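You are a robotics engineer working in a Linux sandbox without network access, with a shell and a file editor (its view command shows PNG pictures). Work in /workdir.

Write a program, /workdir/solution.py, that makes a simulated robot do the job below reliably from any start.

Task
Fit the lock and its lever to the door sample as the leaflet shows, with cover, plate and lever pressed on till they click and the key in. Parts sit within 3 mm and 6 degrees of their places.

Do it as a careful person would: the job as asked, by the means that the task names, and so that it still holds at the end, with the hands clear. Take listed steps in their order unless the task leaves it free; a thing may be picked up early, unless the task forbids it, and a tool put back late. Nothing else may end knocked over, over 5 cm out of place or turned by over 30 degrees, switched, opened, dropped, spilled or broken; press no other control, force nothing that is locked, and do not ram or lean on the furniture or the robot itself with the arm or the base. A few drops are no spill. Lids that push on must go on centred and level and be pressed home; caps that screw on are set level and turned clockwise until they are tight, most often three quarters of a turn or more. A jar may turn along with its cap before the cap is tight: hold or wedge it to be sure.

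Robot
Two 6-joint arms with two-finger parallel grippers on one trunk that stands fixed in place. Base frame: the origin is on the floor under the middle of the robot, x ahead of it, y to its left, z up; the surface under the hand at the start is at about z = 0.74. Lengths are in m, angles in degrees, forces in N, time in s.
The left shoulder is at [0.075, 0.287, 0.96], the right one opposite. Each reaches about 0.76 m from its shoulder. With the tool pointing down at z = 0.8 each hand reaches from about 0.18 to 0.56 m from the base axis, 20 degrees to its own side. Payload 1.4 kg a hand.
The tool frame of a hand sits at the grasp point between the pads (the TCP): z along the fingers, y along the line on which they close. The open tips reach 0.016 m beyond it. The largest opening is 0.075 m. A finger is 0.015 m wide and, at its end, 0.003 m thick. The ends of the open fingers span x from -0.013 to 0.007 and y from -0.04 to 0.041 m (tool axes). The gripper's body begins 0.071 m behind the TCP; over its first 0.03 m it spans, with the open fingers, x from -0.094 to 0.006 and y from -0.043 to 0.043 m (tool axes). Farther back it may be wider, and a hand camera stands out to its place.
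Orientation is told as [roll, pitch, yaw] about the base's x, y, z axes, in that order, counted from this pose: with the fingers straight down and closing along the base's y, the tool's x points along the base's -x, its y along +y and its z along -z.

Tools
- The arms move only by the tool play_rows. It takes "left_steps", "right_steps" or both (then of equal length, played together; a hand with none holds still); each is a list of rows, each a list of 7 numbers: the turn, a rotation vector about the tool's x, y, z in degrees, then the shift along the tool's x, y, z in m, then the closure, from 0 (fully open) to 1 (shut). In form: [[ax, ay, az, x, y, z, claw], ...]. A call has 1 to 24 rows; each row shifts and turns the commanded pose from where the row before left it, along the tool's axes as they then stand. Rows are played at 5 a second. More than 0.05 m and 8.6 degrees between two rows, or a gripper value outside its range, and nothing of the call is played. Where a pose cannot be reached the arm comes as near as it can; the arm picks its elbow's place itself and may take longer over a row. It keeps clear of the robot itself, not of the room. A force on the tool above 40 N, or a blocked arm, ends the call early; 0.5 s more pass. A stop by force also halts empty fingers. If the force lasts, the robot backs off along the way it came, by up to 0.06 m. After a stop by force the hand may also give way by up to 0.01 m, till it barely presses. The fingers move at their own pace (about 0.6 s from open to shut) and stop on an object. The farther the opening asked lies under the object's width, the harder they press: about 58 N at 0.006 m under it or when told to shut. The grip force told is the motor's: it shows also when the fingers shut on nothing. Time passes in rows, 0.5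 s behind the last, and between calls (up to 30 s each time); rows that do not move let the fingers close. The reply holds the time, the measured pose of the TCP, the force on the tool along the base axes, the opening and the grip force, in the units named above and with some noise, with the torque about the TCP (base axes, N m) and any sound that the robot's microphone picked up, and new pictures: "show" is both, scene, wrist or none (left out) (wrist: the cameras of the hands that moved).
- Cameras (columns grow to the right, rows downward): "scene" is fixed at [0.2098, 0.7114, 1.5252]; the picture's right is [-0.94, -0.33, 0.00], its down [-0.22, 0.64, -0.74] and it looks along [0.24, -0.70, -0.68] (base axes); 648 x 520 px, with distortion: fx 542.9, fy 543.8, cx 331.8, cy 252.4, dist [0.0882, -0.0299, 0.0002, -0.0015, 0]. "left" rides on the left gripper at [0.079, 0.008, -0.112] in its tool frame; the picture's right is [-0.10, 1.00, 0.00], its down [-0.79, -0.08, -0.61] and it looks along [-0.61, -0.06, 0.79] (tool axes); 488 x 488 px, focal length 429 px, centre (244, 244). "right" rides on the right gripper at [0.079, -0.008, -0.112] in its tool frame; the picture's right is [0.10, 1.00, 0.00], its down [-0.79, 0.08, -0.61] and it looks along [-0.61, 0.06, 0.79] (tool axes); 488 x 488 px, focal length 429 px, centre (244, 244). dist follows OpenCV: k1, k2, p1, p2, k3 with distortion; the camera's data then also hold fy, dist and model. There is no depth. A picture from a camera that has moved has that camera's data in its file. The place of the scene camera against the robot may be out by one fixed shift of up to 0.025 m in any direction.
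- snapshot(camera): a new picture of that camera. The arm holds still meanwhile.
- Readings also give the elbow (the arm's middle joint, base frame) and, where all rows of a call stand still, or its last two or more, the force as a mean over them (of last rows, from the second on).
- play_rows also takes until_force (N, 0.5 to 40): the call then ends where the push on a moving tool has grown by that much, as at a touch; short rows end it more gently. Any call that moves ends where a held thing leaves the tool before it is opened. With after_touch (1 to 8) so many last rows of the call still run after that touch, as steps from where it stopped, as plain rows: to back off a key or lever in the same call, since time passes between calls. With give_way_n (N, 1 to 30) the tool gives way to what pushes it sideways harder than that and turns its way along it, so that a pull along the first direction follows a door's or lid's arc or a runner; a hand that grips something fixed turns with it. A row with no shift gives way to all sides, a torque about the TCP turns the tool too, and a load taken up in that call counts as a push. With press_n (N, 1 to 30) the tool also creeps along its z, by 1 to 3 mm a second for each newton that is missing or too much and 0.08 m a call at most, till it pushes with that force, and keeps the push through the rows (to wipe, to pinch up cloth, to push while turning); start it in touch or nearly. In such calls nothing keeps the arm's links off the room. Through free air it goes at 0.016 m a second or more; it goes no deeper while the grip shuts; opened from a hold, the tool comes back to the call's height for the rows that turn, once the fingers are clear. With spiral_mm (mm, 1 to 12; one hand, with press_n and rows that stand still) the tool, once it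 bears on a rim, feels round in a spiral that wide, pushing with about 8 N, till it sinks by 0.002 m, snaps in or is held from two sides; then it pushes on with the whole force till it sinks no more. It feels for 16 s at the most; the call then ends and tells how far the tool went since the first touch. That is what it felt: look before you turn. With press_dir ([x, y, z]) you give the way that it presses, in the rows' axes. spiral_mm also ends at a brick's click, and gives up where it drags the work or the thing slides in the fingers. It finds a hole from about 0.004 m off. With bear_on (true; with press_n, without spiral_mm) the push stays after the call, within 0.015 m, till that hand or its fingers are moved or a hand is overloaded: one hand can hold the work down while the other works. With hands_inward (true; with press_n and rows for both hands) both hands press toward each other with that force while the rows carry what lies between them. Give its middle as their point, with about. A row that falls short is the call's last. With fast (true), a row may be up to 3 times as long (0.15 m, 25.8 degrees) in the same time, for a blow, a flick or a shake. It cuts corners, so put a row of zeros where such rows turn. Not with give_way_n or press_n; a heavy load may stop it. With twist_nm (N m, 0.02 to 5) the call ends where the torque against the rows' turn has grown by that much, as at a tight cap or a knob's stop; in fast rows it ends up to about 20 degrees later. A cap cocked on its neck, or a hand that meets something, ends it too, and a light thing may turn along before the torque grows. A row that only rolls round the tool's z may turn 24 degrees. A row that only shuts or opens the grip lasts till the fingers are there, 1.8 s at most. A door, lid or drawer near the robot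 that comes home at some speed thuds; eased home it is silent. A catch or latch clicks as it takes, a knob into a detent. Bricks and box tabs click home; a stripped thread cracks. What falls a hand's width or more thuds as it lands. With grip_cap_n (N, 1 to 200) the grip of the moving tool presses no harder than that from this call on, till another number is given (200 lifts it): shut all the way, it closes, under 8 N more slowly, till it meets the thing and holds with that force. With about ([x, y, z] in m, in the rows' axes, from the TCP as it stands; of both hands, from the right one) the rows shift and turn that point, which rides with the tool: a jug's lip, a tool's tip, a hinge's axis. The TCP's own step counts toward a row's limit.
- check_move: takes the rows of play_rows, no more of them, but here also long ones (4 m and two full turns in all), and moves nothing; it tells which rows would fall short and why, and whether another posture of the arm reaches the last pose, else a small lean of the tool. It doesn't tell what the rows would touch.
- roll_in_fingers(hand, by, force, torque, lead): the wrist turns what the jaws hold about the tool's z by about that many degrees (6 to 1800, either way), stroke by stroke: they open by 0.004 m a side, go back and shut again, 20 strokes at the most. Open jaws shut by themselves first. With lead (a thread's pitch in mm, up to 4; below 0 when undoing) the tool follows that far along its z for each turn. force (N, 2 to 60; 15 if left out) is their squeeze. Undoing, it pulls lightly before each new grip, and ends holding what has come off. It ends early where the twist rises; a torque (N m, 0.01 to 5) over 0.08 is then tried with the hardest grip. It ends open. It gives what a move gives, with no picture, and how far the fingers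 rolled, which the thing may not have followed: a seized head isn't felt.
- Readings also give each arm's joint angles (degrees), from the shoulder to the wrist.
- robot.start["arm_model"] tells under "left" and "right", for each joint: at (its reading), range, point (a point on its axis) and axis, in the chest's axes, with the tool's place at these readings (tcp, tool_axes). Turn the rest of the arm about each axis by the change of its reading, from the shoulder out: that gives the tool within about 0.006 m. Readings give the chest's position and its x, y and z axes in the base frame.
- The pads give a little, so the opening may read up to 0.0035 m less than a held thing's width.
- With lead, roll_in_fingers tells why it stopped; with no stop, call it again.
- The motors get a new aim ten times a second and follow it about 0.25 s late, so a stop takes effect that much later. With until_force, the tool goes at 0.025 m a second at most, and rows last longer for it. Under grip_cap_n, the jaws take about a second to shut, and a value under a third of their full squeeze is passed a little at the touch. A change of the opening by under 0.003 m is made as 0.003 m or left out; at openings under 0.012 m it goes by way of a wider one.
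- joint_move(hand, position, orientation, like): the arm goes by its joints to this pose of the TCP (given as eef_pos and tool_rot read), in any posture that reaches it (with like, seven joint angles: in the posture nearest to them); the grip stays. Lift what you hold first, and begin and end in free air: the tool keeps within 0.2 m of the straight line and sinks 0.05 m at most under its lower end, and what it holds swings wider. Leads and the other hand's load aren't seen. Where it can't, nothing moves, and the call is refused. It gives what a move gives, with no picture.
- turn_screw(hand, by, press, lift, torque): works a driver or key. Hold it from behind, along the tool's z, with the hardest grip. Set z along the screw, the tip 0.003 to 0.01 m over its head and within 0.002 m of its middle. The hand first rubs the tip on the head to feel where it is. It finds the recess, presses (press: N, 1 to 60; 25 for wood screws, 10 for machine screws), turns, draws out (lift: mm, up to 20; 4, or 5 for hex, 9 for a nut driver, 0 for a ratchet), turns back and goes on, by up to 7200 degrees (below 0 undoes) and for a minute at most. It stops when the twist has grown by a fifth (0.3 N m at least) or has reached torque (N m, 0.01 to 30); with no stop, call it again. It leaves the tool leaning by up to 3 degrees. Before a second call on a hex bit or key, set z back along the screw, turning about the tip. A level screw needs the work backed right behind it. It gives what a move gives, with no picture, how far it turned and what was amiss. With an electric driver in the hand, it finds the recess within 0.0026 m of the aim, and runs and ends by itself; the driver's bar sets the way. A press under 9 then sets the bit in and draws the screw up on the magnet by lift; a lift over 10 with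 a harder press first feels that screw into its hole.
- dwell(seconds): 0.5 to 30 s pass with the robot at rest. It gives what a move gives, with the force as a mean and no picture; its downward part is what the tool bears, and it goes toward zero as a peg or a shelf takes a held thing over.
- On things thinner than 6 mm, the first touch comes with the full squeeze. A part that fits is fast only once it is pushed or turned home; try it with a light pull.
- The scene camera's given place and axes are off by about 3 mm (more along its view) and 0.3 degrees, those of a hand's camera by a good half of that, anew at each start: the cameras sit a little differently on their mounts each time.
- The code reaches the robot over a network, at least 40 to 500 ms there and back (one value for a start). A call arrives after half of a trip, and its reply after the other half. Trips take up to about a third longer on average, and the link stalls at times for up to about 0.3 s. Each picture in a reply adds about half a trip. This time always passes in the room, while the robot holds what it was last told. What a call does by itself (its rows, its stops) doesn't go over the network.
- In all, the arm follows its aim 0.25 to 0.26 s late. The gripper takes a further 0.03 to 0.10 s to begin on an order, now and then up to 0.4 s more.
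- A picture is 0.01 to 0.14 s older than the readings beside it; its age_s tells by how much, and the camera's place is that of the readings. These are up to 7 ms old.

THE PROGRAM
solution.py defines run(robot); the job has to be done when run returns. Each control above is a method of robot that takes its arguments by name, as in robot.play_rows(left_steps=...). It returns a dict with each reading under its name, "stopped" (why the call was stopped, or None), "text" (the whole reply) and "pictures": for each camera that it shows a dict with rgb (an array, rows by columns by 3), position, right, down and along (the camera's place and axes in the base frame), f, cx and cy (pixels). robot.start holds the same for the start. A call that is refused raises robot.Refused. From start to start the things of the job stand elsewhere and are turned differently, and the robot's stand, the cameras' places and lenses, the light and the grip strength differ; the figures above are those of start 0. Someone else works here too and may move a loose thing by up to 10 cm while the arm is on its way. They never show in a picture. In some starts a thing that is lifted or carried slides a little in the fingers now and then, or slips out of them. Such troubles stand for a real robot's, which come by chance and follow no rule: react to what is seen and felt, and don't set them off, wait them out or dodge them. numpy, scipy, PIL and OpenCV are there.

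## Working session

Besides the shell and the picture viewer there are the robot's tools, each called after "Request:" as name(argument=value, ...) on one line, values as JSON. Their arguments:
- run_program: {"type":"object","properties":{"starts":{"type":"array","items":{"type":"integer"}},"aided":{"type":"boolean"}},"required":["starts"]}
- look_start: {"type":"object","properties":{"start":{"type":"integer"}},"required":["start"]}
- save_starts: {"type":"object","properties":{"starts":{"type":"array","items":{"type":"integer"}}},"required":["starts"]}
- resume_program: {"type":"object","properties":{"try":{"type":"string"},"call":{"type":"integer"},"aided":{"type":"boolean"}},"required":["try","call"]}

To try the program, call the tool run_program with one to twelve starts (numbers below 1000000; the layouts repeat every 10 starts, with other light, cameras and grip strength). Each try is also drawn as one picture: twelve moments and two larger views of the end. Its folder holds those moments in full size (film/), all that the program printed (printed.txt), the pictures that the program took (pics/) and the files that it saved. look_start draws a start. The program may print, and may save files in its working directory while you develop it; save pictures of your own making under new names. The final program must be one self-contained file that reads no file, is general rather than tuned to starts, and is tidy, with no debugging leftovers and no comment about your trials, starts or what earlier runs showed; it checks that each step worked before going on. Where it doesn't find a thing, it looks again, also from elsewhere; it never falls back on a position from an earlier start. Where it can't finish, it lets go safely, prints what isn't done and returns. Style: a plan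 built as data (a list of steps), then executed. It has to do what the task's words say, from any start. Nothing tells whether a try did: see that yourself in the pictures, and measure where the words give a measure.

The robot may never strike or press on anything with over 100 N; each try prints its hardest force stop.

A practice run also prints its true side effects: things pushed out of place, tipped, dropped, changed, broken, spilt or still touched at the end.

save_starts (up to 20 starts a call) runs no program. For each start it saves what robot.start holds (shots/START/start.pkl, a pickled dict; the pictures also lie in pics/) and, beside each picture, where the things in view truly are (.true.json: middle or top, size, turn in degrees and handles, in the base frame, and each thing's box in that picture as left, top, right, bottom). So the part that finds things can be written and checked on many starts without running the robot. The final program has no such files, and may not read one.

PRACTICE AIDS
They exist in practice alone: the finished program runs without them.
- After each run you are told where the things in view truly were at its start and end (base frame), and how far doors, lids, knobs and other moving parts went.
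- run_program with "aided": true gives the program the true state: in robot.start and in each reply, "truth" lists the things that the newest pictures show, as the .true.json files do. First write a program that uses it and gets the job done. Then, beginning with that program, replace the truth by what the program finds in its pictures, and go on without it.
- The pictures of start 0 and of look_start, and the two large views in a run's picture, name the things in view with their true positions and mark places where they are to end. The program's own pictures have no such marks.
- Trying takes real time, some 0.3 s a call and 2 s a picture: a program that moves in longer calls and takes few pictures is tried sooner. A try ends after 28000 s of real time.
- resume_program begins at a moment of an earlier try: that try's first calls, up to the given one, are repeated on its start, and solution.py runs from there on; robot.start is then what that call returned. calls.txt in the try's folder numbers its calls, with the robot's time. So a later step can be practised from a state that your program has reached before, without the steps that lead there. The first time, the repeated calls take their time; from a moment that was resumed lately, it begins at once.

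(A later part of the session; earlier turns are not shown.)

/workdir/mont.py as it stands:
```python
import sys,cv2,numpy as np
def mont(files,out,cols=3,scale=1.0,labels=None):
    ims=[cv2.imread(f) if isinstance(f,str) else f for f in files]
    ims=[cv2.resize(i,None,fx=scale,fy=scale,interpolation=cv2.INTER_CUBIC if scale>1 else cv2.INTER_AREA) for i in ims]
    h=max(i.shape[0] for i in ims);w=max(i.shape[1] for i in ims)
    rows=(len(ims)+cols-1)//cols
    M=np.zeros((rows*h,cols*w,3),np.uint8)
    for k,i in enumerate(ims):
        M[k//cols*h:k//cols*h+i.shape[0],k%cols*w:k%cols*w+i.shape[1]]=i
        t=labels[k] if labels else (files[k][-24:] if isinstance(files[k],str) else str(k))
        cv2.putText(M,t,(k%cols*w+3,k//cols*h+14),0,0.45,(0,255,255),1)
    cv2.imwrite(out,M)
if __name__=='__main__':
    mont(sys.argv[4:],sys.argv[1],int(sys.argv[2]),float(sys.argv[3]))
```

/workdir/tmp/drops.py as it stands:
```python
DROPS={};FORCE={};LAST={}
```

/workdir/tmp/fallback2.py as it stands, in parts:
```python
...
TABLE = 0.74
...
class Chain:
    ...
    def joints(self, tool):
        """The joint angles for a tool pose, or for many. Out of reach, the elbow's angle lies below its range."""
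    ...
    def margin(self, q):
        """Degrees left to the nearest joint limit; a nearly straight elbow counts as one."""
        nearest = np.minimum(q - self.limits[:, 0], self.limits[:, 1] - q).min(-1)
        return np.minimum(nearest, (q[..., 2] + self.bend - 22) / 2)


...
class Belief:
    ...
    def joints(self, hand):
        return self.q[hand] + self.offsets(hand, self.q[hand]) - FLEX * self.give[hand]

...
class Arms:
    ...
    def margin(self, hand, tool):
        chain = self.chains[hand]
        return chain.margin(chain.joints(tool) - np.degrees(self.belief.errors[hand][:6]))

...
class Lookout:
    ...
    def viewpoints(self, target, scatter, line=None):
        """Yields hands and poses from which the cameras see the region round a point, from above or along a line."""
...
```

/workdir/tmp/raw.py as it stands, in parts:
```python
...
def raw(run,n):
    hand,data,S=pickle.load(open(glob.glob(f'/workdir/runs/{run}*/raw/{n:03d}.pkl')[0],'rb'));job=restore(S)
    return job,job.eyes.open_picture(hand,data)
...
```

```bash
cd /workdir && cat src/h_search_fallen.py; cat harness.py; cat tmp/sol_dev.py; cat tmp/sum.sh; cat tmp/raw.py
```

```text
# ---------------------------------------------------------------- parts that have fallen

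class Pinch:
    """A place at which the fingers can close on a part that lies anyhow. Lengths are in millimetres."""

    PAD = np.array([(x, 0, z) for z in np.arange(-10, 16, 0.5) for x in np.arange(7, -5 - 0.84 * (15.5 - z), -0.5)])

    def __init__(self, middle, across, width, cost=0.0, slack=14, depths=(8, 6, 4.5, 3.5, 2.5, 1.8, 1), way=None):
        self.middle, self.across, self.width = np.array(middle, float), across, width
        self.cost, self.slack, self.depths, self.way = cost, slack, depths, way

    def tool(self, across, way, lean, depth):
        """The tool's pose that has the pads so deep past the pinch, leaned from the way along which they come."""
        axes = np.c_[np.cross(across, way), across, way] @ turn(Y, -lean)
        behind = np.max(self.PAD @ (way @ axes)) - self.PAD @ (way @ axes)
        return pose((self.middle - axes @ self.PAD[np.abs(behind - depth) < 0.4].mean(0)) * MM, axes)

    def free_grips(self):
        """Yields grips from all round, for a part that is held up in the air."""
        first = unit(np.cross(self.across, np.eye(3)[np.abs(self.across).argmin()]))
        for across, angle in product((self.across, -self.across), range(0, 360, 30)):
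            way = turn(across, angle) @ first
            yield Grip(self.tool(across, way, 0, self.depths[0]), self.width, self.slack, self.cost, way)

    def grips(self, place, relief):
        """Yields grips for the part at a place on the table, each as deep as what lies below allows."""
        down = -place[2, :3]
        way = down - self.across * (down @ self.across) if self.way is None else self.way * (self.way @ down)
        if way @ down < 0.67:
            return
        way = unit(way)
        tips = np.vstack([hand_shape(width * MM).cloud for width in (self.width, self.width + self.slack)])
        for across, lean in product((self.across, -self.across), range(-30, 51, 10)):
            for depth in self.depths:
                tool = self.tool(across, way, lean, depth)
                if relief.drop(carry(place @ tool, tips)) > 0.0006:
                    cost = self.cost + 0.08 * abs(lean - 5) + 15 * np.sqrt(1.001 - way @ down) + 8 / depth
                    yield Grip(tool, self.width, self.slack, cost, way, touch=depth < 3)
                    break


def pinches_round(middle, axis, width, **options):
    """Pinches from all sides on a round bar or disc."""
    return [Pinch(middle, turn(axis, angle) @ Y, width, **options) for angle in range(0, 180, 15)]


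class Stray:
    """A part as it may lie after a fall.

    It tends to lie with one of the directions `downs` below. Its `twins` are turns after which it looks
    nearly the same, and after a `reversal` it looks quite the same. `tint` tells for its `probes` whether they
    are steel (0), brass (1), red (2), dull steel (3) or black (4). A fingertip can hook into its `holes`.
    """

    def __init__(self, shape, downs, twins, pinches, tint=lambda points: 0, probes=None, reversal=np.eye(4), holes=()):
        self.shape, self.downs, self.twins, self.pinches = shape.unshaded(), downs, twins, pinches
        self.reversal, self.holes = reversal, np.array(holes) * MM
        self.probes = np.array(probes) * MM if probes else shape.core(28)
        self.tints = tint(self.probes / MM) + np.zeros(len(self.probes), int)


def flips(centre, axes=(X, Y, Z)):
    return [about(centre, turn(axis, 180)) for axis in axes]


def spins(centre, angles):
    return [flip @ about(centre, turn(Z, angle)) for flip in (np.eye(4), *flips(centre, [Y])) for angle in angles][1:]


def strays():
    keyhole = dict(slack=6, depths=(5.5, 4, 2.5), way=Z)
    disc = pinches_round((0, 0, -4.45), Z, 54, slack=20)
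    return {
        "lock": Stray(lock_shape(), [(0.03, 0, -1), (0.03, 0, 1)], flips((-13.65, -30, 0)),
                      [Pinch((15.05, -83, 0), X, 19.3, **keyhole), Pinch((-30.2, -83, 0), X, 49.6, 2, **keyhole)]
                      + [Pinch((x, y, 0), Z, 14) for x, y in ((5, -30), (-15, -90), (-15, 30))],
                      probes=list(product(np.linspace(-47, 20, 4), np.linspace(-107, 47, 7), [0])), holes=[(0, -72, 0)]),
        "cylinder": Stray(cylinder_shape(), [(1, -0.165, 0), (-1, -0.165, 0), -Z, Z], flips((0, -8, -33.3)),
                          [Pinch((0, y, z), across, width, 0.1 * (-z - 42)) for z in (-42, -52, -60)
                           for y, across, width in ((0, X, 17), (-8, Y, 33))], lambda points: 1),
        "spindle": Stray(spindle_shape(), [X, -Z], [flat(0, 0, 0, 30), flat(0, 0, 0, 60)],
                         [Pinch((0, 0, z), across, 8, 0.08 * (-z - 48)) for z in (-48, -62, -78) for across in (X, Y)],
                         lambda points: 3, reversal=about((0, 0, -46), turn(X, 180))),
        "rose": Stray(rose_shape(), [Z, (0, 0.37, -1), -Z], spins((0, 0, -3.9), range(0, 180, 20)),
                      pinches_round((0, 0, -3.9), Z, 50, slack=20), lambda points: 4),
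        "cover": Stray(cover_shape(), [Z, -Z], flips((0, 0, -4.45), [Y]), disc),
        "plate": Stray(plate_shape(), [-Z], [flat(0, 0, 0, spin) for spin in range(30, 360, 30)], disc,
                       reversal=about((0, 0, -4.45), turn(Y, 180))),
        "lever": Stray(lever_shape(), [Y, -Y, -Z], [],
                       [pinch for x in (50, 70, 95) for pinch in pinches_round((x, 0, 50.4), X, 19, cost=0.1 * (x - 50))]
                       + pinches_round((0, 0, 10), Z, 19, cost=6)),
        "key": Stray(key_shape(), [X, -Z], [],
                     [Pinch((0, 0, -14), Y, 24.9), Pinch((0, 0, -27), Y, 14), Pinch((0, 0, -41), Y, 8.6),
                      Pinch((0, 0, -44), X, 2.4), Pinch((0, 0, -16), X, 5.7)],
                     lambda points: 2 * (points[:, 2] > -24)),
    }


class Relief:
    """The height of the known things over the table, on a grid."""

    CELL = 0.003

    def __init__(self, eyes, without=()):
        self.corner = np.array([BENCH[0], BENCH[2]])
        xs, ys = np.arange(*BENCH[:2], self.CELL), np.arange(*BENCH[2:], self.CELL)
        self.points = np.stack(np.meshgrid(xs, ys, [0.0], indexing="ij"), -1)[:, :, 0]
        for name in [name for name in eyes.shapes if name not in without and eyes.belief.parent[name] != "room"]:
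            shape, place = eyes.shapes[name], eyes.belief.between("table", name)[0]
            cloud = carry(place, shape.cloud)
            (i0, j0), (i1, j1) = self.cells(cloud.min(0)), np.add(self.cells(cloud.max(0)), 1)
            patch = self.points[i0:i1, j0:j1]
            for planes in shape.solids:
                slopes = planes[:, :3] @ place[2, :3] + 1e-9
                heights = -(carry(inv(place), patch * (1, 1, 0)) @ planes[:, :3].T + planes[:, 3]) / slopes
                top, bottom = heights[..., slopes > 0].min(-1), heights[..., slopes < 0].max(-1)
                patch[..., 2] = np.maximum(patch[..., 2], np.where(top > bottom, top, 0))
        self.heights = cv2.erode(self.points[..., 2], np.ones((2, 2)))

    def cells(self, points):
        cells = np.clip(np.round((points[..., :2] - self.corner) / self.CELL), 0, np.subtract(self.points.shape[:2], 1))
        return tuple(np.moveaxis(cells.astype(int), -1, 0))

    def drop(self, points):
        """How far a thing, given by points on it, can sink till it rests; also for many at once."""
        return (points[..., 2] - self.heights[self.cells(points)]).min(-1)


class Sighting:
    """A pose on the table, the fits in the single pictures that bear it out, and its height over what lies below.

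    Its `proof` tells how sure it is that the part does not lie the other way round.
    """

    def __init__(self, place, fits=(), afloat=0.0, proof=1.0):
        self.place, self.fits, self.afloat, self.proof, self.home = place, fits, afloat, proof, None
        self.quality = sum(fit.count * fit.quality for fit in fits) / max(sum(fit.count for fit in fits), 1)
        self.clear = sum(fit.good(0.52, 45) for fit in fits)
        self.merit = sum(fit.count * (fit.quality - 0.4) for fit in fits) * (0.7 + 0.3 * np.clip(proof, -1, 1))
        self.merit -= 3000 * max(abs(afloat) - 0.002, 0)

    def promising(self):
        return self.merit > 15 and self.quality > 0.44

    def fitting(self):
        return self.quality >= 0.55 and self.clear >= 3 and abs(self.afloat) < 0.005


class Hunt:
    """Works out from several pictures how a part lies, whichever way that is.

    Poses are drawn at random, let down on what lies below and judged by the colours that they cover.
    The best ones, and their twins, are then fitted to the pictures' edges. Light things may have been
    knocked away by the part, so poses are also let down as if those were not there. Each time that a
    place is examined in vain, it loses some of its promise, and the search reaches farther out toward the leaflet.
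    """

    LIGHT = ("rest", "cylinder", "plate", "cover")

    def __init__(self, eyes, name, stray, farthest):
        self.eyes, self.name, self.stray, self.shape, self.views = eyes, name, stray, stray.shape, []
        self.probes, self.tints, self.hull = stray.probes, stray.tints, spaced(self.shape.cloud, 70)
        self.random, self.grid = np.random.default_rng(0), Relief(eyes, eyes.shapes)
        self.promise, self.farthest = np.ones(self.grid.heights.shape), farthest

    def add(self, picture):
        table = self.eyes.belief.between(picture.camera, "table")[0]
        blockers = self.eyes.blockers(picture, self.name)
        free = picture.open_pixels([(shape, place, 0.001) for shape, place, _ in blockers if shape.radius < 0.09])
        free, window = free[..., None].astype(np.float32), (2 * min(int(self.shape.radius / MM), 60),) * 2
        around = cv2.blur(picture.tints * free, window) / (cv2.blur(free, window)[..., None] + 0.01)
        stains = cv2.GaussianBlur((picture.tints - 0.6 * around - 0.25) * free, (0, 0), 2.5)
        stains[[0, -1]], stains[:, [0, -1]] = 0, 0
        self.views = self.views[-11:] + [(picture, table, blockers, stains)]
        loose = [name for name in self.LIGHT if self.eyes.belief.parent.get(name) == "table"]
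        self.reliefs = Relief(self.eyes), Relief(self.eyes, loose)

    def colouring(self, points, tints):
        """How well the latest pictures show these tints at these points."""
        total = 0
        for picture, table, _, stains in self.views[-5:]:
            whole = np.clip(picture.pixels(carry(table, points)) + 0.5, 0, picture.size - 1).astype(np.int32)
            total = total + stains[whole[..., 1], whole[..., 0], tints]
        return total

    def let_down(self, places, turns, bare):
        """Lets many poses down onto the one relief or the other and gives their scores."""
        hulls = self.hull @ turns.transpose(0, 2, 1) + places[:, None]
        for relief, chosen in zip(self.reliefs, (~bare, bare)):
            places[chosen, 2] -= relief.drop(hulls[chosen])
        probes = self.probes @ turns.transpose(0, 2, 1) + places[:, None]
        promise = self.promise[self.grid.cells(probes.mean(1))]
        return self.colouring(probes, self.tints).mean(1) * promise - (probes[..., 0].mean(1) > self.farthest)

    def guesses(self, centre, scatter=0.1, count=30000, chains=240):
        """A few unlike poses round a point whose colours agree with the pictures."""
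        random, spots = self.random, self.reliefs[0].points[::2, ::2].reshape(-1, 3)
        seen = np.max([self.colouring(spots + height * Z, self.tints[0]) for height in (0.004, 0.015, 0.03)], 0)
        seen *= self.promise[self.grid.cells(spots)] * (spots[:, 0] < self.farthest)
        odds = np.maximum(seen, 0.01) ** 2 * np.exp(-0.5 * (((spots - centre)[:, :2] / scatter) ** 2).sum(1))
        lying = Rotation.concatenate([lying_on(down) for down in self.stray.downs])
        tilts = random.normal(size=(count, 3)) * random.choice([0, 0, 0.15, 0.35, 0.9], (count, 1))
        turns = Rotation.from_rotvec(tilts) * Rotation.from_rotvec(random.uniform(0, 2 * np.pi, (count, 1)) * Z)
        turns = turns * lying[random.integers(len(lying), size=count)]
        anchors, bare = random.choice(self.probes[self.tints == self.tints[0]], count), random.random(count) < 0.3
        middles = random.choice(spots, count, p=odds / odds.sum()) + turns.apply(self.shape.middle - anchors)
        places = middles - turns.apply(self.shape.middle)
        scores = self.let_down(places, turns.as_matrix(), bare)
        best = np.argsort(-scores)[:chains]
        for size in (1, 0.7, 0.5, 0.3, 0.2):
            pick = np.repeat(best, 30)
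            jolts = random.normal(size=(len(pick), 6)) * size * (np.arange(len(pick)) % 30 > 0)[:, None]
            turns = Rotation.from_rotvec(jolts[:, 3:] * (0.5, 0.5, 1) * 0.008 / self.shape.radius) * turns[pick]
            middles, bare = middles[pick] + 0.005 * jolts[:, :3], bare[pick]
            places = middles - turns.apply(self.shape.middle)
            scores = self.let_down(places, turns.as_matrix(), bare)
            best = np.arange(chains) * 30 + scores.reshape(chains, 30).argmax(1)
        found = []
        for k in sorted(best, key=lambda k: -scores[k]):
            place = pose(places[k], turns[k].as_matrix())
            near = [other for other in found if np.linalg.norm((other - place) @ np.r_[self.shape.middle, 1]) < 0.03]
            if len(found) < 10 and len(near) < 6 and all(self.unlike(place, other) > 0.002 for other in near):
                found.append(place)
        return found

    def unlike(self, first, second):
        """How far two poses of the part are from filling the same room."""
        return self.shape.distances(carry(inv(second) @ first, self.probes)).max()

    def keyway(self, place):
        """How far the pictures bear out that the cylinder has its dark keyway at its top and not at its foot."""
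        rows = [(x, y, 0) for y in (-3, 0, 3) for x in np.arange(-7.5, 7.6, 0.5)]
        points = np.array(rows + [(0, -11, 0), (0, -15, 0)]) * MM
        total = 0.0
        for (picture, table, blockers, _), (end, sign) in product(self.views, ((0 * Z, 1), (-0.0666 * Z, -1))):
            seen = carry(table @ place, points + end)
            facing = sign * unit(inv(table @ place)[:3, 3] - end)[2]
            if facing > 0.25 and picture.unblocked(seen, blockers).mean() > 0.85:
                light = picture.at(picture.smooth[..., :2].sum(2), picture.pixels(seen))
                across, blade = light[:-2].reshape(3, -1).mean(0), light[-2:].mean()
                k = 9 + across[9:-9].argmin()
                contrast = 1 - across[k] / (min(across[k - 9:k].max(), across[k:k + 10].max(), 1.1 * blade) + 1)
                total += sign * facing * np.clip(contrast / 0.15 - 1, -1, 1)
        return total

    def examine(self, place, shift_mm, sunk=False):
        """Fits a pose to the edges of all pictures at once, moving its outline by about so many millimetres."""
        slopes = adjoint(pose(self.shape.middle))
        arms = np.linalg.norm((self.shape.high - self.shape.low) * (1 - np.eye(3)), axis=1) / 2
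        cov = slopes @ spread(shift_mm, np.degrees(shift_mm * MM / arms)) @ slopes.T
        views = [(view, view[0].project(self.shape, view[1] @ place, view[2])) for view in self.views]
        views = [(*view[:3], edges) for view, edges in views if len(edges[0]) > 25][-6:]
        if not views:
            return Sighting(place)
        place = place @ likely_moves([(picture, table @ place, edges) for picture, table, _, edges in views], cov)[0]
        stiffness, near = np.linalg.inv(cov), np.linalg.inv(cov * (1.5 / shift_mm) ** 2)
        for _ in range(2):
            fits, information, pull = [], stiffness, 0
            for picture, table, blockers, _ in views:
                fit = refine(picture, self.shape, table @ place, table @ place, near, blockers, 5)
                temper = np.linalg.inv(np.eye(6) + fit.information @ spread(1, 0.3)) * fit.quality ** 2
                information = information + temper @ fit.information
                pull = pull + temper @ (fit.pull + fit.information @ six_of(inv(table @ place) @ fit.place))
                fits.append(fit)
            place = place @ nudge(np.linalg.solve(information, pull))
        afloat = 0.0 if sunk else min((relief.drop(carry(place, self.shape.cloud)) for relief in self.reliefs), key=abs)
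        return Sighting(place, fits, afloat, self.keyway(place) if self.name == "cylinder" else 1.0)

    def best(self, guesses, homes=()):
        """The best sighting that comes of some guesses, and of homes: poses in the holes of other things."""
        found = sorted((self.examine(place, 4) for place in guesses), key=lambda sighting: -sighting.merit)
        found += [self.examine(first.place @ twin, 2) for first in found[:2] for twin in (np.eye(4), *self.stray.twins)]
        for parent, local in homes:
            place = self.eyes.belief.between("table", parent)[0] @ local
            sighting = self.examine(place, 1.5, sunk=True)
            if self.unlike(sighting.place, place) < 0.002:
                sighting.home, sighting.merit = (parent, local), 1.1 * sighting.merit
                found.append(sighting)
        middles = np.array([carry(sighting.place, self.shape.middle) for sighting in found])
        near = (np.linalg.norm(self.grid.points[:, :, None, :2] - middles[:, :2], axis=-1) < 0.03).any(-1)
        self.promise[near] *= 0.75
        self.farthest = min(self.farthest + 0.015, BENCH[1])
        return max(found, key=lambda sighting: sighting.merit)
# development harness: logging, annotated pictures, checkpoints
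import os
np.set_printoptions(precision=2,suppress=True,linewidth=250)
class Dev: job=None;calls=0;last=None;n=0;items=[];t=0
def flush_pic():
    if Dev.last is not None:
        os.makedirs('dbg',exist_ok=True);cv2.imwrite('dbg/%03d.jpg'%Dev.last.n,draw(Dev.last,Dev.items,2,None,0.75),[1,88]);Dev.last=None
def log(*a):
    with open('log.txt','a') as f: print('%5.1f'%Dev.t,*a,file=f)
def note(*w):
    if isinstance(w[0],Picture):
        p,name,fit,s=w;E=Dev.job.eyes
        if Dev.last is not p: flush_pic();Dev.last=p;Dev.items=[]
        if fit.count:
            Dev.items.append((E.shapes.get(name) or E.kinds[name].shape,fit.place,E.blockers(p,name)))
            d=six_of(inv(E.belief.between(p.camera,name)[0])@fit.place)*np.r_[[1e3]*3,[57.3]*3] if s>=0 else ''
            log('  pic',p.n,p.hand[0],name,fit,'s%.0f'%s,np.round(d,1) if s>=0 else 'NEW')
    else: log(*[np.round(x*np.r_[[1e3]*3,[57.3]*3],1) if isinstance(x,np.ndarray) and x.shape==(6,) else np.round(x,1) if isinstance(x,np.ndarray) else x for x in w])
class Spy:
    def __init__(s,robot): s.r=robot;s.start=robot.start;s.Refused=robot.Refused
    def __getattr__(s,k):
        def call(**kw):
            r=getattr(s.r,k)(**kw);Dev.calls+=1;Dev.t=r.get('time_s',Dev.t)
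            extra=[l for l in r['text'].split('\n') if not l.startswith(('stops so far','time_s','left_','right_','chest','left joints','right joints'))]
            opts={a:b for a,b in kw.items() if not a.endswith('_steps') and a not in('camera','press_dir')}
            if k!='snapshot' and (extra or opts or r['stopped']):
                h='left' if 'left_steps' in kw or kw.get('hand')=='left' else 'right'
                log('CALL',Dev.calls,k,opts,'F',r.get(h+'_force'),' | '.join(extra)[:400])
            if k=='snapshot':
                Dev.n+=1;os.makedirs('raw',exist_ok=True)
            return r
        return call
_open=Eyes.open_picture
def _op(self,hand,data):
    p=_open(self,hand,data);p.n=Dev.n
    if Dev.last is not None: flush_pic()
    Dev.last=p;Dev.items=[]
    pickle.dump((hand,data,state(Dev.job)),open('raw/%03d.pkl'%p.n,'wb'))
    return p
Eyes.open_picture=_op
def state(job):
    b=dict(job.belief.__dict__);b.pop('chains')
    plain=lambda o:{k:v for k,v in o.__dict__.items() if k not in('eyes','arms','lookout','belief','parts','robot','chains','kinds','shapes','reply','planner','strays')}
    return dict(b=b,shapes={k:(v.__dict__) for k,v in job.eyes.shapes.items()} if False else list(job.eyes.shapes),e=plain(job.eyes),a=plain(job.arms),l=plain(job.lookout),j=dict(plain(job),grips={h:g.__dict__ for h,g in job.grips.items()}),start=Dev.start,calls=Dev.calls,n=Dev.n)
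def restore(S,robot=None):
    class R: start=S['start']
    job=Fitter(R);job.belief.__dict__.update(S['b']);job.eyes.__dict__.update(S['e']);job.arms.__dict__.update(S['a']);job.lookout.__dict__.update(S['l']);job.__dict__.update(S['j'])
    if isinstance(job.busy,tuple): job.busy=job.busy[1]
    job.grips={h:(lambda g:(g.__dict__.update(d),g)[1])(Grip.__new__(Grip)) for h,d in job.grips.items()}
    if 'platform' not in S['shapes']: job.belief.put('platform','room',np.eye(4),spread(0,0));job.arms.aim={h:job.belief.q[h].copy() for h in HANDS}
    for k in [k for k in S['shapes'] if k!='platform2']: job.eyes.shapes[k]=job.eyes.kinds[k].shape if k in job.eyes.kinds else globals()[k+'_shape']()
    for k in job.eyes.shapes:
        if k in job.parts and (job.belief.parent[k] not in('table','holder') or k in job.lookout.strayed): job.eyes.shapes[k]=job.eyes.shapes[k].unshaded()
    Dev.start=S['start'];Dev.job=job
    if robot: job.arms.robot=robot;job.arms.absorb(robot.start);Dev.calls=S['calls'];Dev.n=S['n']
    return job
def mark(tag,choice=None): checkpoint(Dev.job,tag,choice)
def checkpoint(job,tag,choice=None):
    job.arms.absorb(job.arms.robot.dwell(seconds=0.5));S=state(job);S['tag']=tag;S['choice']=choice and (choice.hand,[i for i,g in enumerate(job.parts[tag[5:]].grips) if g is choice.grip][0],choice.goal)
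    pickle.dump(S,open('ck_%d.pkl'%Dev.calls,'wb'));log('CHECKPOINT',Dev.calls,tag)
def begin(robot):
    spy=Spy(robot)
    if robot.start['time_s']>0:
        me=os.getcwd().split('_start')[-1];f=[l for l in open('/workdir/resume.txt').read().split() if '_start'+me+'/' in l][-1];S=pickle.load(open('/workdir/runs/'+f,'rb'));job=restore(S,spy);c=S.get('choice');Dev.choice=c and Choice(0,c[0],job.parts[S['tag'][5:]].grips[c[1]],c[2]);return job,S['tag']
    Dev.start={k:v for k,v in robot.start.items() if k!='pictures'};Dev.start['pictures']={h:{k:v for k,v in robot.start['pictures'][h].items() if k!='rgb'} for h in HANDS}
    Dev.job=Fitter(spy);return Dev.job,None
Fit.__repr__=lambda self:"%.2f/%d" % (self.quality, self.count) + ("" if self.holes is None else "/%.2f" % self.holes)
exec(open('/workdir/dev.py').read());exec(open('/workdir/harness.py').read());exec(open('/workdir/tmp/drop.py').read())
exec(open('/workdir/tmp/drops.py').read())
def run(robot):
  job,tag=begin(robot);A=job.arms;B=job.belief
  names=list(job.parts);me=int(os.getcwd().split('_start')[-1]);Dev.drop=dict(DROPS.get(me,{})) if tag is None or globals().get('AGAIN') else {}
  Dev.force=set(FORCE.get(me,())) if tag is None or globals().get('AGAIN') else set()
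  try:
   if tag is None:
    job.survey("holder","lock","cylinder","plate","cover");checkpoint(job,'survey');tag='survey'
   kind,_,name=tag.partition(' ')
   if kind=='held':
    first=names.index(name)
    try: job.put_in(job.parts[name],Dev.choice)
    except Setback as e: log('TROUBLE',e);job.recover(e)
   elif kind=='slip': job.busy=name;job.recover(Setback());first=names.index(name)
   elif kind=='found': first=names.index(name)
   else: first=names.index(tag)+1 if tag in names else 0
   for name in names[first:names.index(LAST.get(me,'key'))+1]:
    job.fit(name);checkpoint(job,name)
   for h in HANDS: A.park(h)
   log('DONE')
  except Setback as e: log("SETBACK",e);job.give_up()
  finally: flush_pic()
#!/bin/bash
for d in /workdir/runs/$1_start*; do echo "== $(basename $d) $(grep -E 'CHECKPOINT' $d/log.txt | grep -v -e held -e found | awk '{printf "%s:%d ", substr($4,1,3), $1}')"; grep -E "TROUBLE|SETBACK|LOOKALIKE|INSIST|AGAIN|DROP|blocked|DONE|HUNT|RAKE|excess [1-9]" $d/log.txt | sed 's/  */ /g; s/; the commanded.*//; s/play_rows {} //' | cut -c1-${3:-170} | head -${2:-12}; done
exec(open('/workdir/dev.py').read());exec(open('/workdir/harness.py').read())
Eyes.open_picture=_open
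def note(*w): pass
def raw(run,n):
    hand,data,S=pickle.load(open(glob.glob(f'/workdir/runs/{run}*/raw/{n:03d}.pkl')[0],'rb'));job=restore(S)
    return job,job.eyes.open_picture(hand,data)
def zoom(pic,c,w,h,k,gamma=.8):
    im=((pic.rgb[:,:,::-1]/255.)**gamma*255).astype('u1');x0=int(np.clip(c[0]-w//2,0,488-w));y0=int(np.clip(c[1]-h//2,0,488-h))
    return cv2.resize(im[y0:y0+h,x0:x0+w],None,fx=k,fy=k,interpolation=cv2.INTER_CUBIC)
```

```bash
cd /workdir && cp tmp/sol_dev.py solution.py && python mont.py tmp/m.png 6 0.5 runs/075_start141/pics/0[0-3]*_{right,left}.png >/dev/null 2>&1; ls runs/075_start146/pics | grep png | tr '\n' ' '; cut -c1-40 runs/075_start146/calls.txt | tr '\n' ';' | cut -c1-2200
```

```text
000_left.png 000_right.png 000_scene.png 005_right.png 008_right.png 011_right.png 014_right.png 017_right.png 021_left.png 025_left.png 027_left.png 032_left.png 036_left.png 040_left.png 048_right.png 052_right.png 057_left.png 064_right.png 067_right.png 071_left.png 073_left.png 078_right.png 081_right.png 084_right.png 087_left.png 091_right.png 093_right.png 098_left.png 102_right.png 106_left.png 110_right.png 113_right.png 115_right.png 119_right.png 123_left.png 126_left.png 128_left.png 132_left.png 136_right.png 142_left.png 144_left.png 147_left.png 150_right.png 152_right.png 154_right.png 157_right.png 159_right.png 1 4.3 s play_rows;2 6.5 s play_rows;3 10.3 s play_rows;4 10.5 s snapshot;5 28.5 s play_rows;6 28.8 s snapshot;7 39.7 s play_rows;8 39.9 s snapshot;9 50.6 s play_rows;10 50.8 s snapshot;11 61.0 s play_rows;12 61.3 s snapshot;13 67.1 s play_rows;14 70.9 s play_rows;15 71.2 s snapshot;16 81.7 s play_rows;17 83.8 s play_rows;18 84.0 s snapshot;19 86.3 s play_rows;20 86.6 s snapshot;21 88.4 s play_rows;22 89.7 s play_rows;23 90.9 s play_rows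;24 91.1 s snapshot;25 93.0 s play_rows;26 95.6 s play_rows;27 95.8 s snapshot;28 102.8 s play_rows;29 104.9 s play_rows;30 105.1 s snapshot;31 108.2 s play_rows;32 114.2 s play_rows;33 117.2 s play_rows;34 121.8 s play_rows;35 122.0 s snapshot;36 128.2 s play_rows;37 130.3 s play_rows;38 130.7 s snapshot;39 136.7 s play_rows;40 142.4 s play_rows;41 143.3 s play_rows;42 143.5 s snapshot;43 154.8 s play_rows;44 155.7 s play_rows;45 161.3 s play_rows;46 164.7 s play_rows;47 164.9 s snapshot;48 170.9 s play_rows;49 173.1 s play_rows;50 173.3 s snapshot;51 184.7 s play_rows;52 188.9 s play_rows;53 189.1 s snapshot;54 193.3 s play_rows;55 193.6 s snapshot;56 207.5 s play_rows;57 210.1 s play_rows;58 213.8 s play_rows;59 214.1 s snapshot;60 218.5 s play_rows;61 218.8 s snapshot;62 230.6 s play_rows;63 230.9 s snapshot;64 236.0 s play_rows;65 241.0 s play_rows;66 241.2 s snapshot;67 251.8 s play_rows;68 256.8 s play_rows;69 257.1 s snapshot;70 261.4 s play_rows;71 261.7 s snapshot;72 273.5 s play_rows;73 279.1 s play_rows;74 280.0 s play_rows;75 280.2 s snapshot;76 286.4 s play_rows;77 291.8 s play_rows;78 292.0 s snapshot;79 304.0 s play_rows;80 309.0 s play_rows;81 309.2 s snapshot;82 314.5 s play_rows;83 320.2 s play_rows;84 321.1 s play_rows;85 321.4 s snapshot;86 330.8 s play_rows;87 331.0 s snapshot;88 336.9 s play_rows;89 337.1 s snapshot;90 349.3 s play_rows;91 350.2 s play_rows;92 350.5 s snapshot;93 356.0 s play_rows;94 361.6 s play_rows;95 362.5 s play_rows;96 362.7 s snapshot;97 373.1 s play_rows;98 373.3 s snapshot;99 377.6 s play_rows;100 377.8 s snapshot;101 390.6 s play_rows;102 394.7 s play_rows;103 394.9 s snapshot;104 400.8 s play_rows;105 405.9 s play_rows;106 410.1 s play_rows;107 410.3 s snapshot;108 419.9 s play_ro
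```

Request:
run_program(starts=[141,146])

```text
start 141: the program ran to its end; ended at 123 s after 30 calls; force stops 0; side effects: none; picture: runs/076_start141/film.png
truly, at the start (base frame, m): mortise lock middle [0.623, 0.281, 0.771], turned -62.0 degrees; lock cylinder middle [0.251, -0.301, 0.774], turned -180.0 degrees; square spindle middle [0.43, -0.368, 0.791], turned -65.0 degrees; handle rose middle [0.5, -0.352, 0.769], turned -65.0 degrees; door key middle [0.487, -0.49, 0.772], turned -65.0 degrees; rose cover middle [0.338, -0.006, 0.745], turned 15.0 degrees; keyhole plate middle [0.376, 0.243, 0.744], turned 157.0 degrees; door lever middle [0.593, -0.441, 0.798], turned -65.0 degrees; fittings holder middle [0.498, -0.419, 0.768], turned -65.0 degrees
truly, at the end (base frame, m): mortise lock middle [0.623, 0.281, 0.771], turned -62.0 degrees; lock cylinder middle [0.251, -0.301, 0.774], turned -180.0 degrees; square spindle middle [0.43, -0.368, 0.791], turned -65.0 degrees; handle rose middle [0.5, -0.352, 0.769], turned -65.0 degrees; door key middle [0.487, -0.49, 0.772], turned -65.0 degrees; rose cover middle [0.338, -0.006, 0.745], turned 15.0 degrees; keyhole plate middle [0.376, 0.243, 0.744], turned 157.0 degrees; door lever middle [0.593, -0.441, 0.798], turned -65.0 degrees; drain grate middle [0.431, 0.485, 0.76], turned -90.0 degrees; grate rest middle [0.431, 0.485, 0.749], turned -90.0 degrees; dip tube middle [0.535, 0.482, 0.761], turned -90.0 degrees
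Also: the right hand cannot reach where it is needed.

start 146: the program ran to its end; ended at 779 s after 395 calls; force stops 0; side effects: none; picture: runs/076_start146/film.png
truly, at the start (base frame, m): mortise lock middle [0.589, 0.288, 0.771], turned -108.0 degrees; lock cylinder middle [0.559, -0.255, 0.774], turned 136.0 degrees; square spindle middle [0.29, -0.372, 0.791], turned -62.0 degrees; handle rose middle [0.359, -0.352, 0.769], turned -62.0 degrees; door key middle [0.354, -0.491, 0.772], turned -62.0 degrees; rose cover middle [0.39, 0.169, 0.745], turned -144.0 degrees; keyhole plate middle [0.293, -0.012, 0.744], turned -53.0 degrees; door lever middle [0.457, -0.436, 0.798], turned -62.0 degrees; fittings holder middle [0.361, -0.419, 0.768], turned -62.0 degrees
truly, at the end (base frame, m): mortise lock middle [0.509, -0.055, 0.786], turned -90.0 degrees; lock cylinder middle [0.53, -0.106, 0.786], turned -90.0 degrees; square spindle middle [0.53, -0.025, 0.798], turned 0.0 degrees; door key middle [0.53, -0.098, 0.822], turned -90.0 degrees; rose cover middle [0.53, -0.025, 0.812], turned 170.0 degrees; keyhole plate middle [0.53, -0.105, 0.812], turned -90.0 degrees; door lever middle [0.586, -0.025, 0.846], turned -90.0 degrees; fittings holder middle [0.361, -0.419, 0.768], turned -62.0 degrees; drain grate middle [0.431, 0.485, 0.76], turned -90.0 degrees; grate rest middle [0.431, 0.485, 0.749], turned -90.0 degrees; dip tube middle [0.535, 0.482, 0.761], turned -90.0 degrees; drain frame middle [0.435, 0.615, 0.76], turned -90.0 degrees
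```

```bash
cd /workdir && cut -c1-330 runs/076_start141/log.txt; echo; bash tmp/sum.sh 076 30 200 | tail -22
```

```text
  9.0   pic 1 r lock 0.56/314/0.64 s-1 NEW
  9.0   pic 1 r plate 0.66/169/0.68 s-1 NEW
 25.9   pic 2 r door 0.73/308/0.79 s0 [-0.   0.  -0.3 -0.   0.1  0.1]
 39.5   pic 3 r door 0.63/100 s2 [ 0.5 -2.6 -1.8 -0.5 -0.1  0.1]
 50.1   pic 4 r door 0.78/132/0.76 s1 [-0.9  0.6 -0.1  0.   0.1 -0.1]
 50.1   pic 4 r holder 0.72/221/0.68 s-1 NEW
 50.1   pic 4 r cylinder 0.52/156/0.01 s-1 NEW
 61.2   pic 5 r door 0.74/229/0.68 s1 [ 0.6 -0.6  0.7  0.1 -0.1 -0.1]
 61.2   pic 5 r cover 0.76/137/0.87 s-1 NEW
 81.7   pic 7 l door 0.84/448/0.90 s1 [-0.7  0.9 -0.4 -0.   0.1  0. ]
 81.7   pic 7 l holder 0.74/77 s2 [-0.6 -0.1 -0.7  0.1 -0.  -0.1]
 89.7   pic 8 l lock 0.73/482/0.81 s-1 NEW
 96.1   pic 9 l lock 0.72/360/0.76 s12 [ 1.2 -1.4 -0.2 -0.4  0.6 -0.3]
 96.1   pic 9 l plate 0.82/167/0.89 s-1 NEW
101.5   pic 10 l door 0.89/280/0.87 s1 [ 1.  -1.1  2.1 -0.1 -0.1  0. ]
101.5   pic 10 l plate 0.82/167/0.89 s1 [ 0.  -0.1 -0.3  0.1  0.  -0.1]
101.5   pic 10 l cover 0.83/137/0.95 s3 [-0.1 -0.4  0.6 -0.2 -0.1  0.1]
111.1   pic 11 r cylinder 0.55/154/0.77 s-1 NEW
114.7 CALL 27 play_rows {} F [0.7, -1.9, 0.2] right hand out of reach, approached as far as the arm can: row 9 (row 9: the arm would meet the robot's body; short by 0.011 m and 1.0 degrees)
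121.7 CALL 29 play_rows {} F [0.5, 1.7, 0.4] right hand out of reach, approached as far as the arm can: row 19 (row 19: the arm would meet the robot's body; short by 0.007 m and 6.0 degrees)
121.7 INSIST -49.76632061600705 [0, 0]
121.7 SETBACK the right hand cannot reach where it is needed
121.7 INSIST -45.93486273348029 [0, 0]
122.6 CALL 30 play_rows {} F [0.8, 1.9, -0.5] right hand out of reach, approached as far as the arm can: row 1 (row 1: the arm would meet the robot's body; short by 0.009 m and 4.0 degrees)
122.6 INSIST -49.96475461019472 [0, 0]

== 076_start141 
121.7 INSIST -49.76632061600705 [0, 0]
121.7 SETBACK the right hand cannot reach where it is needed
121.7 INSIST -45.93486273348029 [0, 0]
122.6 INSIST -49.96475461019472 [0, 0]
== 076_start146 sur:83 loc:360 cyl:424 spi:486 ros:541 cov:598 pla:655 lev:711 key:774 
112.6 TROUBLE the lock slipped out of the fingers
129.2 HUNT lock [608.6 187.2 43.3] [-0.5 -3.1 -9.5] merit 209 q 0.64 clear 3 afloat -1.0 proof 1.0 None
135.6 RAKE lock left -17.890437316490754 [-107.2 90. 0. ] [ 4.2 -2.5 -8.7]
160.6 TROUBLE the lock could not be fitted from where it lay
190.0 HUNT lock [507.4 204. 78.1] [-5.7 6.7 -4.8] merit -62 q 0.28 clear 0 afloat -6.1 proof 1.0 None
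202.5 HUNT lock [600.9 213.1 25.2] [-1. -2.2 -9.7] merit -47 q 0.37 clear 0 afloat -7.0 proof 1.0 None
223.5 HUNT lock [505.6 481.9 46.8] [ 0.4 3.6 -9.3] merit -2 q 0.44 clear 0 afloat -5.8 proof 1.0 None
240.5 HUNT lock [585.9 199.6 41.9] [-0.5 -2.9 -9.5] merit 376 q 0.68 clear 6 afloat -1.2 proof 1.0 None
779.2 DONE
```

```bash
cd /workdir && sed -n 1,120p src/e_belief.py
```

```text
# ---------------------------------------------------------------- arms and beliefs

HANDS = ("left", "right")
TABLE = 0.74
STIFFNESS = np.array([80, 80, 80, 10, 10, 10.0])
FLEX = 1 / 12


def partner(hand):
    return HANDS[hand == "left"]


def read_pose(reply, hand):
    axes = Rotation.from_euler("xyz", reply[hand + "_tool_rot"], degrees=True).as_matrix()
    return pose(reply[hand + "_eef_pos"], axes @ np.diag([-1.0, 1, -1]))


def camera_pose(data):
    return pose(data["position"], Rotation.from_matrix(np.c_[data["right"], data["down"], data["along"]]).as_matrix())


class Chain:
    """An arm's geometry: a swivel, three parallel joints, and two wrist joints whose axes meet."""

    def __init__(self, start, hand):
        model, moving = start["arm_model"][hand], [0, 1, 3, 4, 5, 6]
        at, points, axes = (np.array(model[key], float)[moving] for key in ("at", "point", "axis"))
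        self.limits = np.array(model["range"], float)[moving]
        self.limits[0] = np.sort(-axes[0, 2] * self.limits[0])
        self.base = start["chest position"] + np.r_[points[0, :2], points[1, 2]]
        self.shoulder = np.linalg.norm(points[1, :2] - points[0, :2])
        wrist = points[4] + axes[4] * ((points[5] - points[4]) @ axes[4])
        self.lengths = np.linalg.norm(np.diff([*points[1:4], wrist], axis=0), axis=1)
        forearm = (points[3] - points[2]) @ turn(Z, axes[0, 2] * at[0])
        self.bend = np.degrees(np.arctan2(forearm[0], forearm[2])) - at[1] - at[2]
        self.tip = np.array(model["tool_axes"]) @ (model["tcp"] - wrist)

    def links(self, q):
        """The tool's pose, and for each joint a point on its axis and that axis."""
        swivel = turn(Z, -q[0])
        angles = np.radians(np.cumsum(q[1:4]) + (0, self.bend, 0))
        steps = self.lengths[:, None] * (np.sin(angles)[:, None] * swivel[:, 0] + np.cos(angles)[:, None] * Z)
        points = self.base + np.cumsum([0 * Z, self.shoulder * swivel[:, 0], *steps, 0 * Z], axis=0)
        pitched = swivel @ rot(Y * angles[2])
        axes = pitched @ turn(X, 90 - q[4]) @ turn(Z, -q[5])
        lines = np.array([-Z, *[swivel[:, 1]] * 3, -pitched[:, 0], -axes[:, 2]])
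        return pose(points[5] + axes @ self.tip, axes), points, lines

    def tool(self, q):
        return self.links(q)[0]

    def own_weight(self, q):
        """The torques that the arm's own weight puts on its joints."""
        tool, points, lines = self.links(q)
        middles = [*(points[1:4] + points[2:5]) / 2, carry(tool, (-0.03, 0, -0.1))]
        return sum(np.cross(lines, middle - points) @ -Z * weight * (np.arange(6) < joints)
                   for middle, weight, joints in zip(middles, (9.8, 8.8, 4.9, 8.8), (2, 3, 4, 6)))

    def slopes(self, q):
        """How the tool shifts and turns in its own frame per radian of each joint."""
        tool, points, lines = self.links(q)
        return np.c_[np.cross(lines, tool[:3, 3] - points) @ tool[:3, :3], lines @ tool[:3, :3]].T

    def joints(self, tool):
        """The joint angles for a tool pose, or for many. Out of reach, the elbow's angle lies below its range."""
        x, y, z = (tool[..., :3, 3] - tool[..., :3, :3] @ self.tip - self.base).T
        swivel, columns = -np.arctan2(y, x), tool[..., :3, :3].T
        ahead = np.cos(swivel) * columns[:, 0] - np.sin(swivel) * columns[:, 1]
        aside = np.sin(swivel) * columns[:, 0] + np.cos(swivel) * columns[:, 1]
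        pitch = np.arctan2(ahead[2], columns[2, 2]) % (2 * np.pi)
        out = np.hypot(x, y) - self.shoulder - self.lengths[2] * np.sin(pitch)
        up = z - self.lengths[2] * np.cos(pitch)
        upper, lower = self.lengths[:2]
        cosine = (out ** 2 + up ** 2 - upper ** 2 - lower ** 2) / (2 * upper * lower)
        elbow = np.arccos(np.clip(cosine, -1, 1)) - 10 * np.maximum(cosine - 1, 0) - (cosine > 1)
        lift = np.arctan2(out, up) - np.arctan2(lower * np.sin(elbow), upper + lower * np.cos(elbow))
        side, roll = np.arcsin(np.clip(aside[2], -1, 1)), -np.arctan2(aside[0], aside[1])
        return np.degrees([swivel, lift, elbow, pitch - lift - elbow, side, roll]).T + (0, 0, -self.bend, self.bend, 90, 0)

    def margin(self, q):
        """Degrees left to the nearest joint limit; a nearly straight elbow counts as one."""
        nearest = np.minimum(q - self.limits[:, 0], self.limits[:, 1] - q).min(-1)
        return np.minimum(nearest, (q[..., 2] + self.bend - 22) / 2)


def adjoint(a):
    """Carries a small shift and turn from the frame `a` to the frame that it is given in."""
    result = np.kron(np.eye(2), a[:3, :3])
    result[:3, 3:] = np.cross(a[:3, 3], a[:3, :3].T).T
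    return result


class Belief:
    """A Kalman filter over the arms' errors and a tree of poses: cameras and things hang on parents.

    Each arm has a lasting error per joint and a passing one, which fades as the arm moves. Beyond
    what the motors read, the links have backlash and flex by a share of what the motors give.
    """

    LASTING = np.radians([1.0, 1.5, 1.5, 2.5, 2.5, 2.5])
    PASSING = np.radians([0.07, 0.07, 0.08, 0.13, 0.13, 0.13])
    BACKLASH = np.array([0.12, 0.02, 0, 0, 0.05, 0.02])

    def __init__(self, start):
        self.chains = {hand: Chain(start, hand) for hand in HANDS}
        self.q, self.errors, self.mounts, self.parent, self.local, self.slot = {}, {}, {}, {}, {}, {}
        self.cov = np.zeros((0, 0))
        self.give = {hand: np.zeros(6) for hand in HANDS}
        for hand in HANDS:
            self.q[hand] = self.chains[hand].joints(read_pose(start, hand))
            self.errors[hand] = np.zeros(12)
            self.extend(hand, np.diag(np.r_[self.LASTING, self.PASSING] ** 2))
            self.mounts[hand] = inv(read_pose(start, hand)) @ camera_pose(start["pictures"][hand])
            self.put(hand + " camera", hand, self.mounts[hand], spread((1.6, 1.6, 3), 0.2))

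    def extend(self, name, cov):
        self.slot[name] = slice(len(self.cov), len(self.cov) + len(cov))
        self.cov = np.pad(self.cov, (0, len(cov)))
```

```bash
cd /workdir && cat > tmp/t20.py <<'EOF'
exec(open('/workdir/tmp/raw.py').read())
job,p=raw('076_start141',11);L=job.lookout;A=job.arms;B=job.belief
print('q',B.q, A.chains['right'].limits, A.chains['right'].base, A.chains['right'].lengths, A.chains['right'].bend, A.chains['right'].shoulder)
print(L.leads)
x,y=max(L.leads['cylinder'])[1:]
x,y=L.leads['cylinder'][0][1:]
for hand,tool in islice(L.viewpoints(np.array([x,y,TABLE+0.02]),0.018),5):
    print(hand,tool[:3,3],A.chains[hand].joints(tool),A.margin(hand,tool))
EOF
python tmp/t20.py; sed -n '/def forearm_shape/,/^def [a-z]*_shape.*:$/p;/def wrist_shape/,/return s/p;/def hand_shape/,/return s/p;/def platform_shape/,/return s/p' src/c_models.py; grep -l "robot's body" runs/*/log.txt | wc -l; grep -h "robot's body" runs/0[4-7]*/log.txt | cut -c1-220 | head -20
```

```text
q {'left': array([-19.13, -10.76, 103.34,  84.8 ,  91.1 ,  -1.06]), 'right': array([ 25.5 ,  -2.37, 137.7 ,  53.16, 105.03, -65.65])} [[-173.  148.]
 [ -88.  118.]
 [   2.  175.]
 [ -88.   88.]
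 [   2.  178.]
 [-118.  118.]] [ 0.06 -0.3   0.96] [0.26 0.25 0.07] -13.769136544237327 0.01998099096641605
{'lock': [(np.float64(0.5608359623697502), np.float64(0.6350607813777824), np.float64(0.31391104418391813)), (np.float64(0.558430592512583), np.float64(0.6359768511257712), np.float64(0.31454869936153634)), (np.float64(0.5505465273111995), np.float64(0.6336971154810811), np.float64(0.31312516136302326)), (np.float64(0.728057626700927), np.float64(0.6284595829134587), np.float64(0.31835957826583133)), (np.float64(0.7263604446382629), np.float64(0.628048481642532), np.float64(0.3184441392001223)), (np.float64(0.7233758439357689), np.float64(0.6274486446875245), np.float64(0.3185349815333624))], 'plate': [(np.float64(0.6623388674168663), np.float64(0.3839476041887375), np.float64(0.24162487532364285)), (np.float64(0.8192983535760209), np.float64(0.3774357122977608), np.float64(0.24381033498924032))], 'holder': [(np.float64(0.7197444600050487), np.float64(0.5009046235437862), np.float64(-0.4227118699928546)), (np.float64(0.718057615811882), np.float64(0.501075689988763), np.float64(-0.4226656664233202))], 'cylinder': [(np.float64(0.51903311103583), np.float64(0.2624103262542224), np.float64(-0.3030820462561614))], 'cover': [(np.float64(0.7580914338105643), np.float64(0.3427108471756144), np.float64(-0.00806587413567511)), (np.float64(0.74148216648434), np.float64(0.34390782073146897), np.float64(-0.006831225978163491))]}
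right [ 0.26 -0.31  0.87] [ 24.79  -2.27 137.44  51.03 103.69 -65.34] 35.16093613498446
right [ 0.27 -0.33  0.87] [ -4.09  -8.1  138.9   49.2   90.    85.04] 33.46731961799044
right [ 0.24 -0.31  0.87] [  1.97  -5.09 136.3   48.79  90.     1.1 ] 37.39548784267887
left [ 0.3  -0.16  0.88] [ 59.67  45.14  65.79  45.78  70.54 -37.73] 14.665658490022857
right [ 0.26 -0.28  0.87] [  6.04 -10.12 140.55  49.57  90.   -84.83] 32.66381309205258
def hand_shape(opening, tips=True):
    """The gripper with its camera and wrist, in the tool frame."""
    return built_hand(round(opening / MM), tips)


@lru_cache(maxsize=None)
def built_hand(opening_mm, tips):
    s = finger_shape(opening_mm * MM, tips)
    s.solid([(x, y, z) for y in (-22, 22) for x, z in ((89, -102), (67, -119), (84, -141), (106, -124))])
    s.rod((-12, 0, -138), (80, 0, -124), 14, outline=False)
    s.rod((-44, 0, -200), (-44, 0, -101), 33, outline=False)
    return s
def forearm_shape():
    """Origin: the wrist's pitch joint; z runs toward the elbow."""
    s = Shape()
    s.rod((0, 0, -35), (0, 0, 250), 40, outline=False)
    return s


@lru_cache(maxsize=1)
def wrist_shape():
def wrist_shape():
    """The motor of the wrist's side joint. Origin: where the last two axes meet; z runs along the motor."""
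    s = Shape()
    s.rod((0, 0, 0), (0, 0, 105), 33, outline=False)
    return s
def platform_shape():
    """The robot's own platform and post in the base frame, with the margin that the robot keeps."""
    s = Shape()
    s.solid([(x, y, z) for y in (-480, 480) for x, z in ((60, 843), (166, 843), (166, 878), (152, 893), (60, 893))])
    s.block((-80, -50, 900), (20, 50, 1400))
    return s
8
106.0 CALL 34 play_rows {} F [0.1, 0.6, -1.2] left hand out of reach, approached as far as the arm can: row 4 (row 4: the arm would meet the robot's body; short by 0.004 m and 1.0 degrees) | the left forearm leant on som
107.5 CALL 36 play_rows {} F [-0.7, 0.5, -2.8] left hand out of reach, approached as far as the arm can: row 1 (row 1: the arm would meet the robot's body; short by 0.005 m and 1.0 degrees)
108.8 CALL 37 play_rows {} F [-0.9, -0.6, -3.1] left hand out of reach, approached as far as the arm can: row 3 (row 3: the arm would meet the robot's body; short by 0.004 m and 0.0 degrees) | the left forearm leant on s
109.7 CALL 38 play_rows {} F [0.3, -0.1, -3.0] left hand out of reach, approached as far as the arm can: row 1 (row 1: the arm would meet the robot's body; short by 0.007 m and 1.0 degrees)
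110.6 CALL 39 play_rows {} F [-0.2, 0.2, -2.6] left hand out of reach, approached as far as the arm can: row 1 (row 1: the arm would meet the robot's body; short by 0.008 m and 1.0 degrees)
111.5 CALL 40 play_rows {} F [-0.4, -0.1, -2.9] left hand out of reach, approached as far as the arm can: row 1 (row 1: the arm would meet the robot's body; short by 0.009 m and 1.0 degrees)
112.4 CALL 41 play_rows {} F [-0.3, -1.0, -1.9] left hand out of reach, approached as far as the arm can: row 1 (row 1: the arm would meet the robot's body; short by 0.01 m and 1.0 degrees)
113.3 CALL 42 play_rows {} F [-0.6, 0.6, -2.0] left hand out of reach, approached as far as the arm can: row 1 (row 1: the arm would meet the robot's body; short by 0.01 m and 1.0 degrees)
114.2 CALL 43 play_rows {} F [0.3, -0.4, -2.3] left hand out of reach, approached as far as the arm can: row 1 (row 1: the arm would meet the robot's body; short by 0.011 m and 2.0 degrees)
115.0 CALL 44 play_rows {} F [-0.1, 0.5, -2.1] left hand out of reach, approached as far as the arm can: row 1 (row 1: the arm would meet the robot's body; short by 0.012 m and 2.0 degrees)
116.0 CALL 45 play_rows {} F [0.0, 0.1, -2.7] left hand out of reach, approached as far as the arm can: row 1 (row 1: the arm would meet the robot's body; short by 0.013 m and 2.0 degrees)
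116.8 CALL 46 play_rows {} F [0.4, -0.7, -2.9] left hand out of reach, approached as far as the arm can: row 1 (row 1: the arm would meet the robot's body; short by 0.013 m and 2.0 degrees)
117.7 CALL 47 play_rows {} F [-0.8, -0.7, -2.2] left hand out of reach, approached as far as the arm can: row 1 (row 1: the arm would meet the robot's body; short by 0.014 m and 2.0 degrees)
118.6 CALL 48 play_rows {} F [0.7, -0.2, -2.9] left hand out of reach, approached as far as the arm can: row 1 (row 1: the arm would meet the robot's body; short by 0.014 m and 3.0 degrees)
119.5 CALL 49 play_rows {} F [-0.3, 0.0, -3.0] left hand out of reach, approached as far as the arm can: row 1 (row 1: the arm would meet the robot's body; short by 0.016 m and 3.0 degrees)
121.1 CALL 51 play_rows {} F [0.3, 0.3, -2.9] left hand out of reach, approached as far as the arm can: row 1 (row 1: the arm would meet the robot's body; short by 0.006 m and 1.0 degrees)
122.5 CALL 53 play_rows {} F [0.1, -0.4, -3.0] left hand out of reach, approached as far as the arm can: row 1 (row 1: the arm would meet the robot's body; short by 0.006 m and 1.0 degrees)
123.8 CALL 54 play_rows {} F [-0.6, 0.1, -1.9] left hand out of reach, approached as far as the arm can: row 3 (row 3: the arm would meet the robot's body; short by 0.004 m and 0.0 degrees)
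124.7 CALL 55 play_rows {} F [-0.2, -0.5, -2.6] left hand out of reach, approached as far as the arm can: row 1 (row 1: the arm would meet the robot's body; short by 0.006 m and 1.0 degrees)
125.5 CALL 56 play_rows {} F [-0.5, -0.1, -2.6] left hand out of reach, approached as far as the arm can: row 1 (row 1: the arm would meet the robot's body; short by 0.007 m and 1.0 degrees)
```

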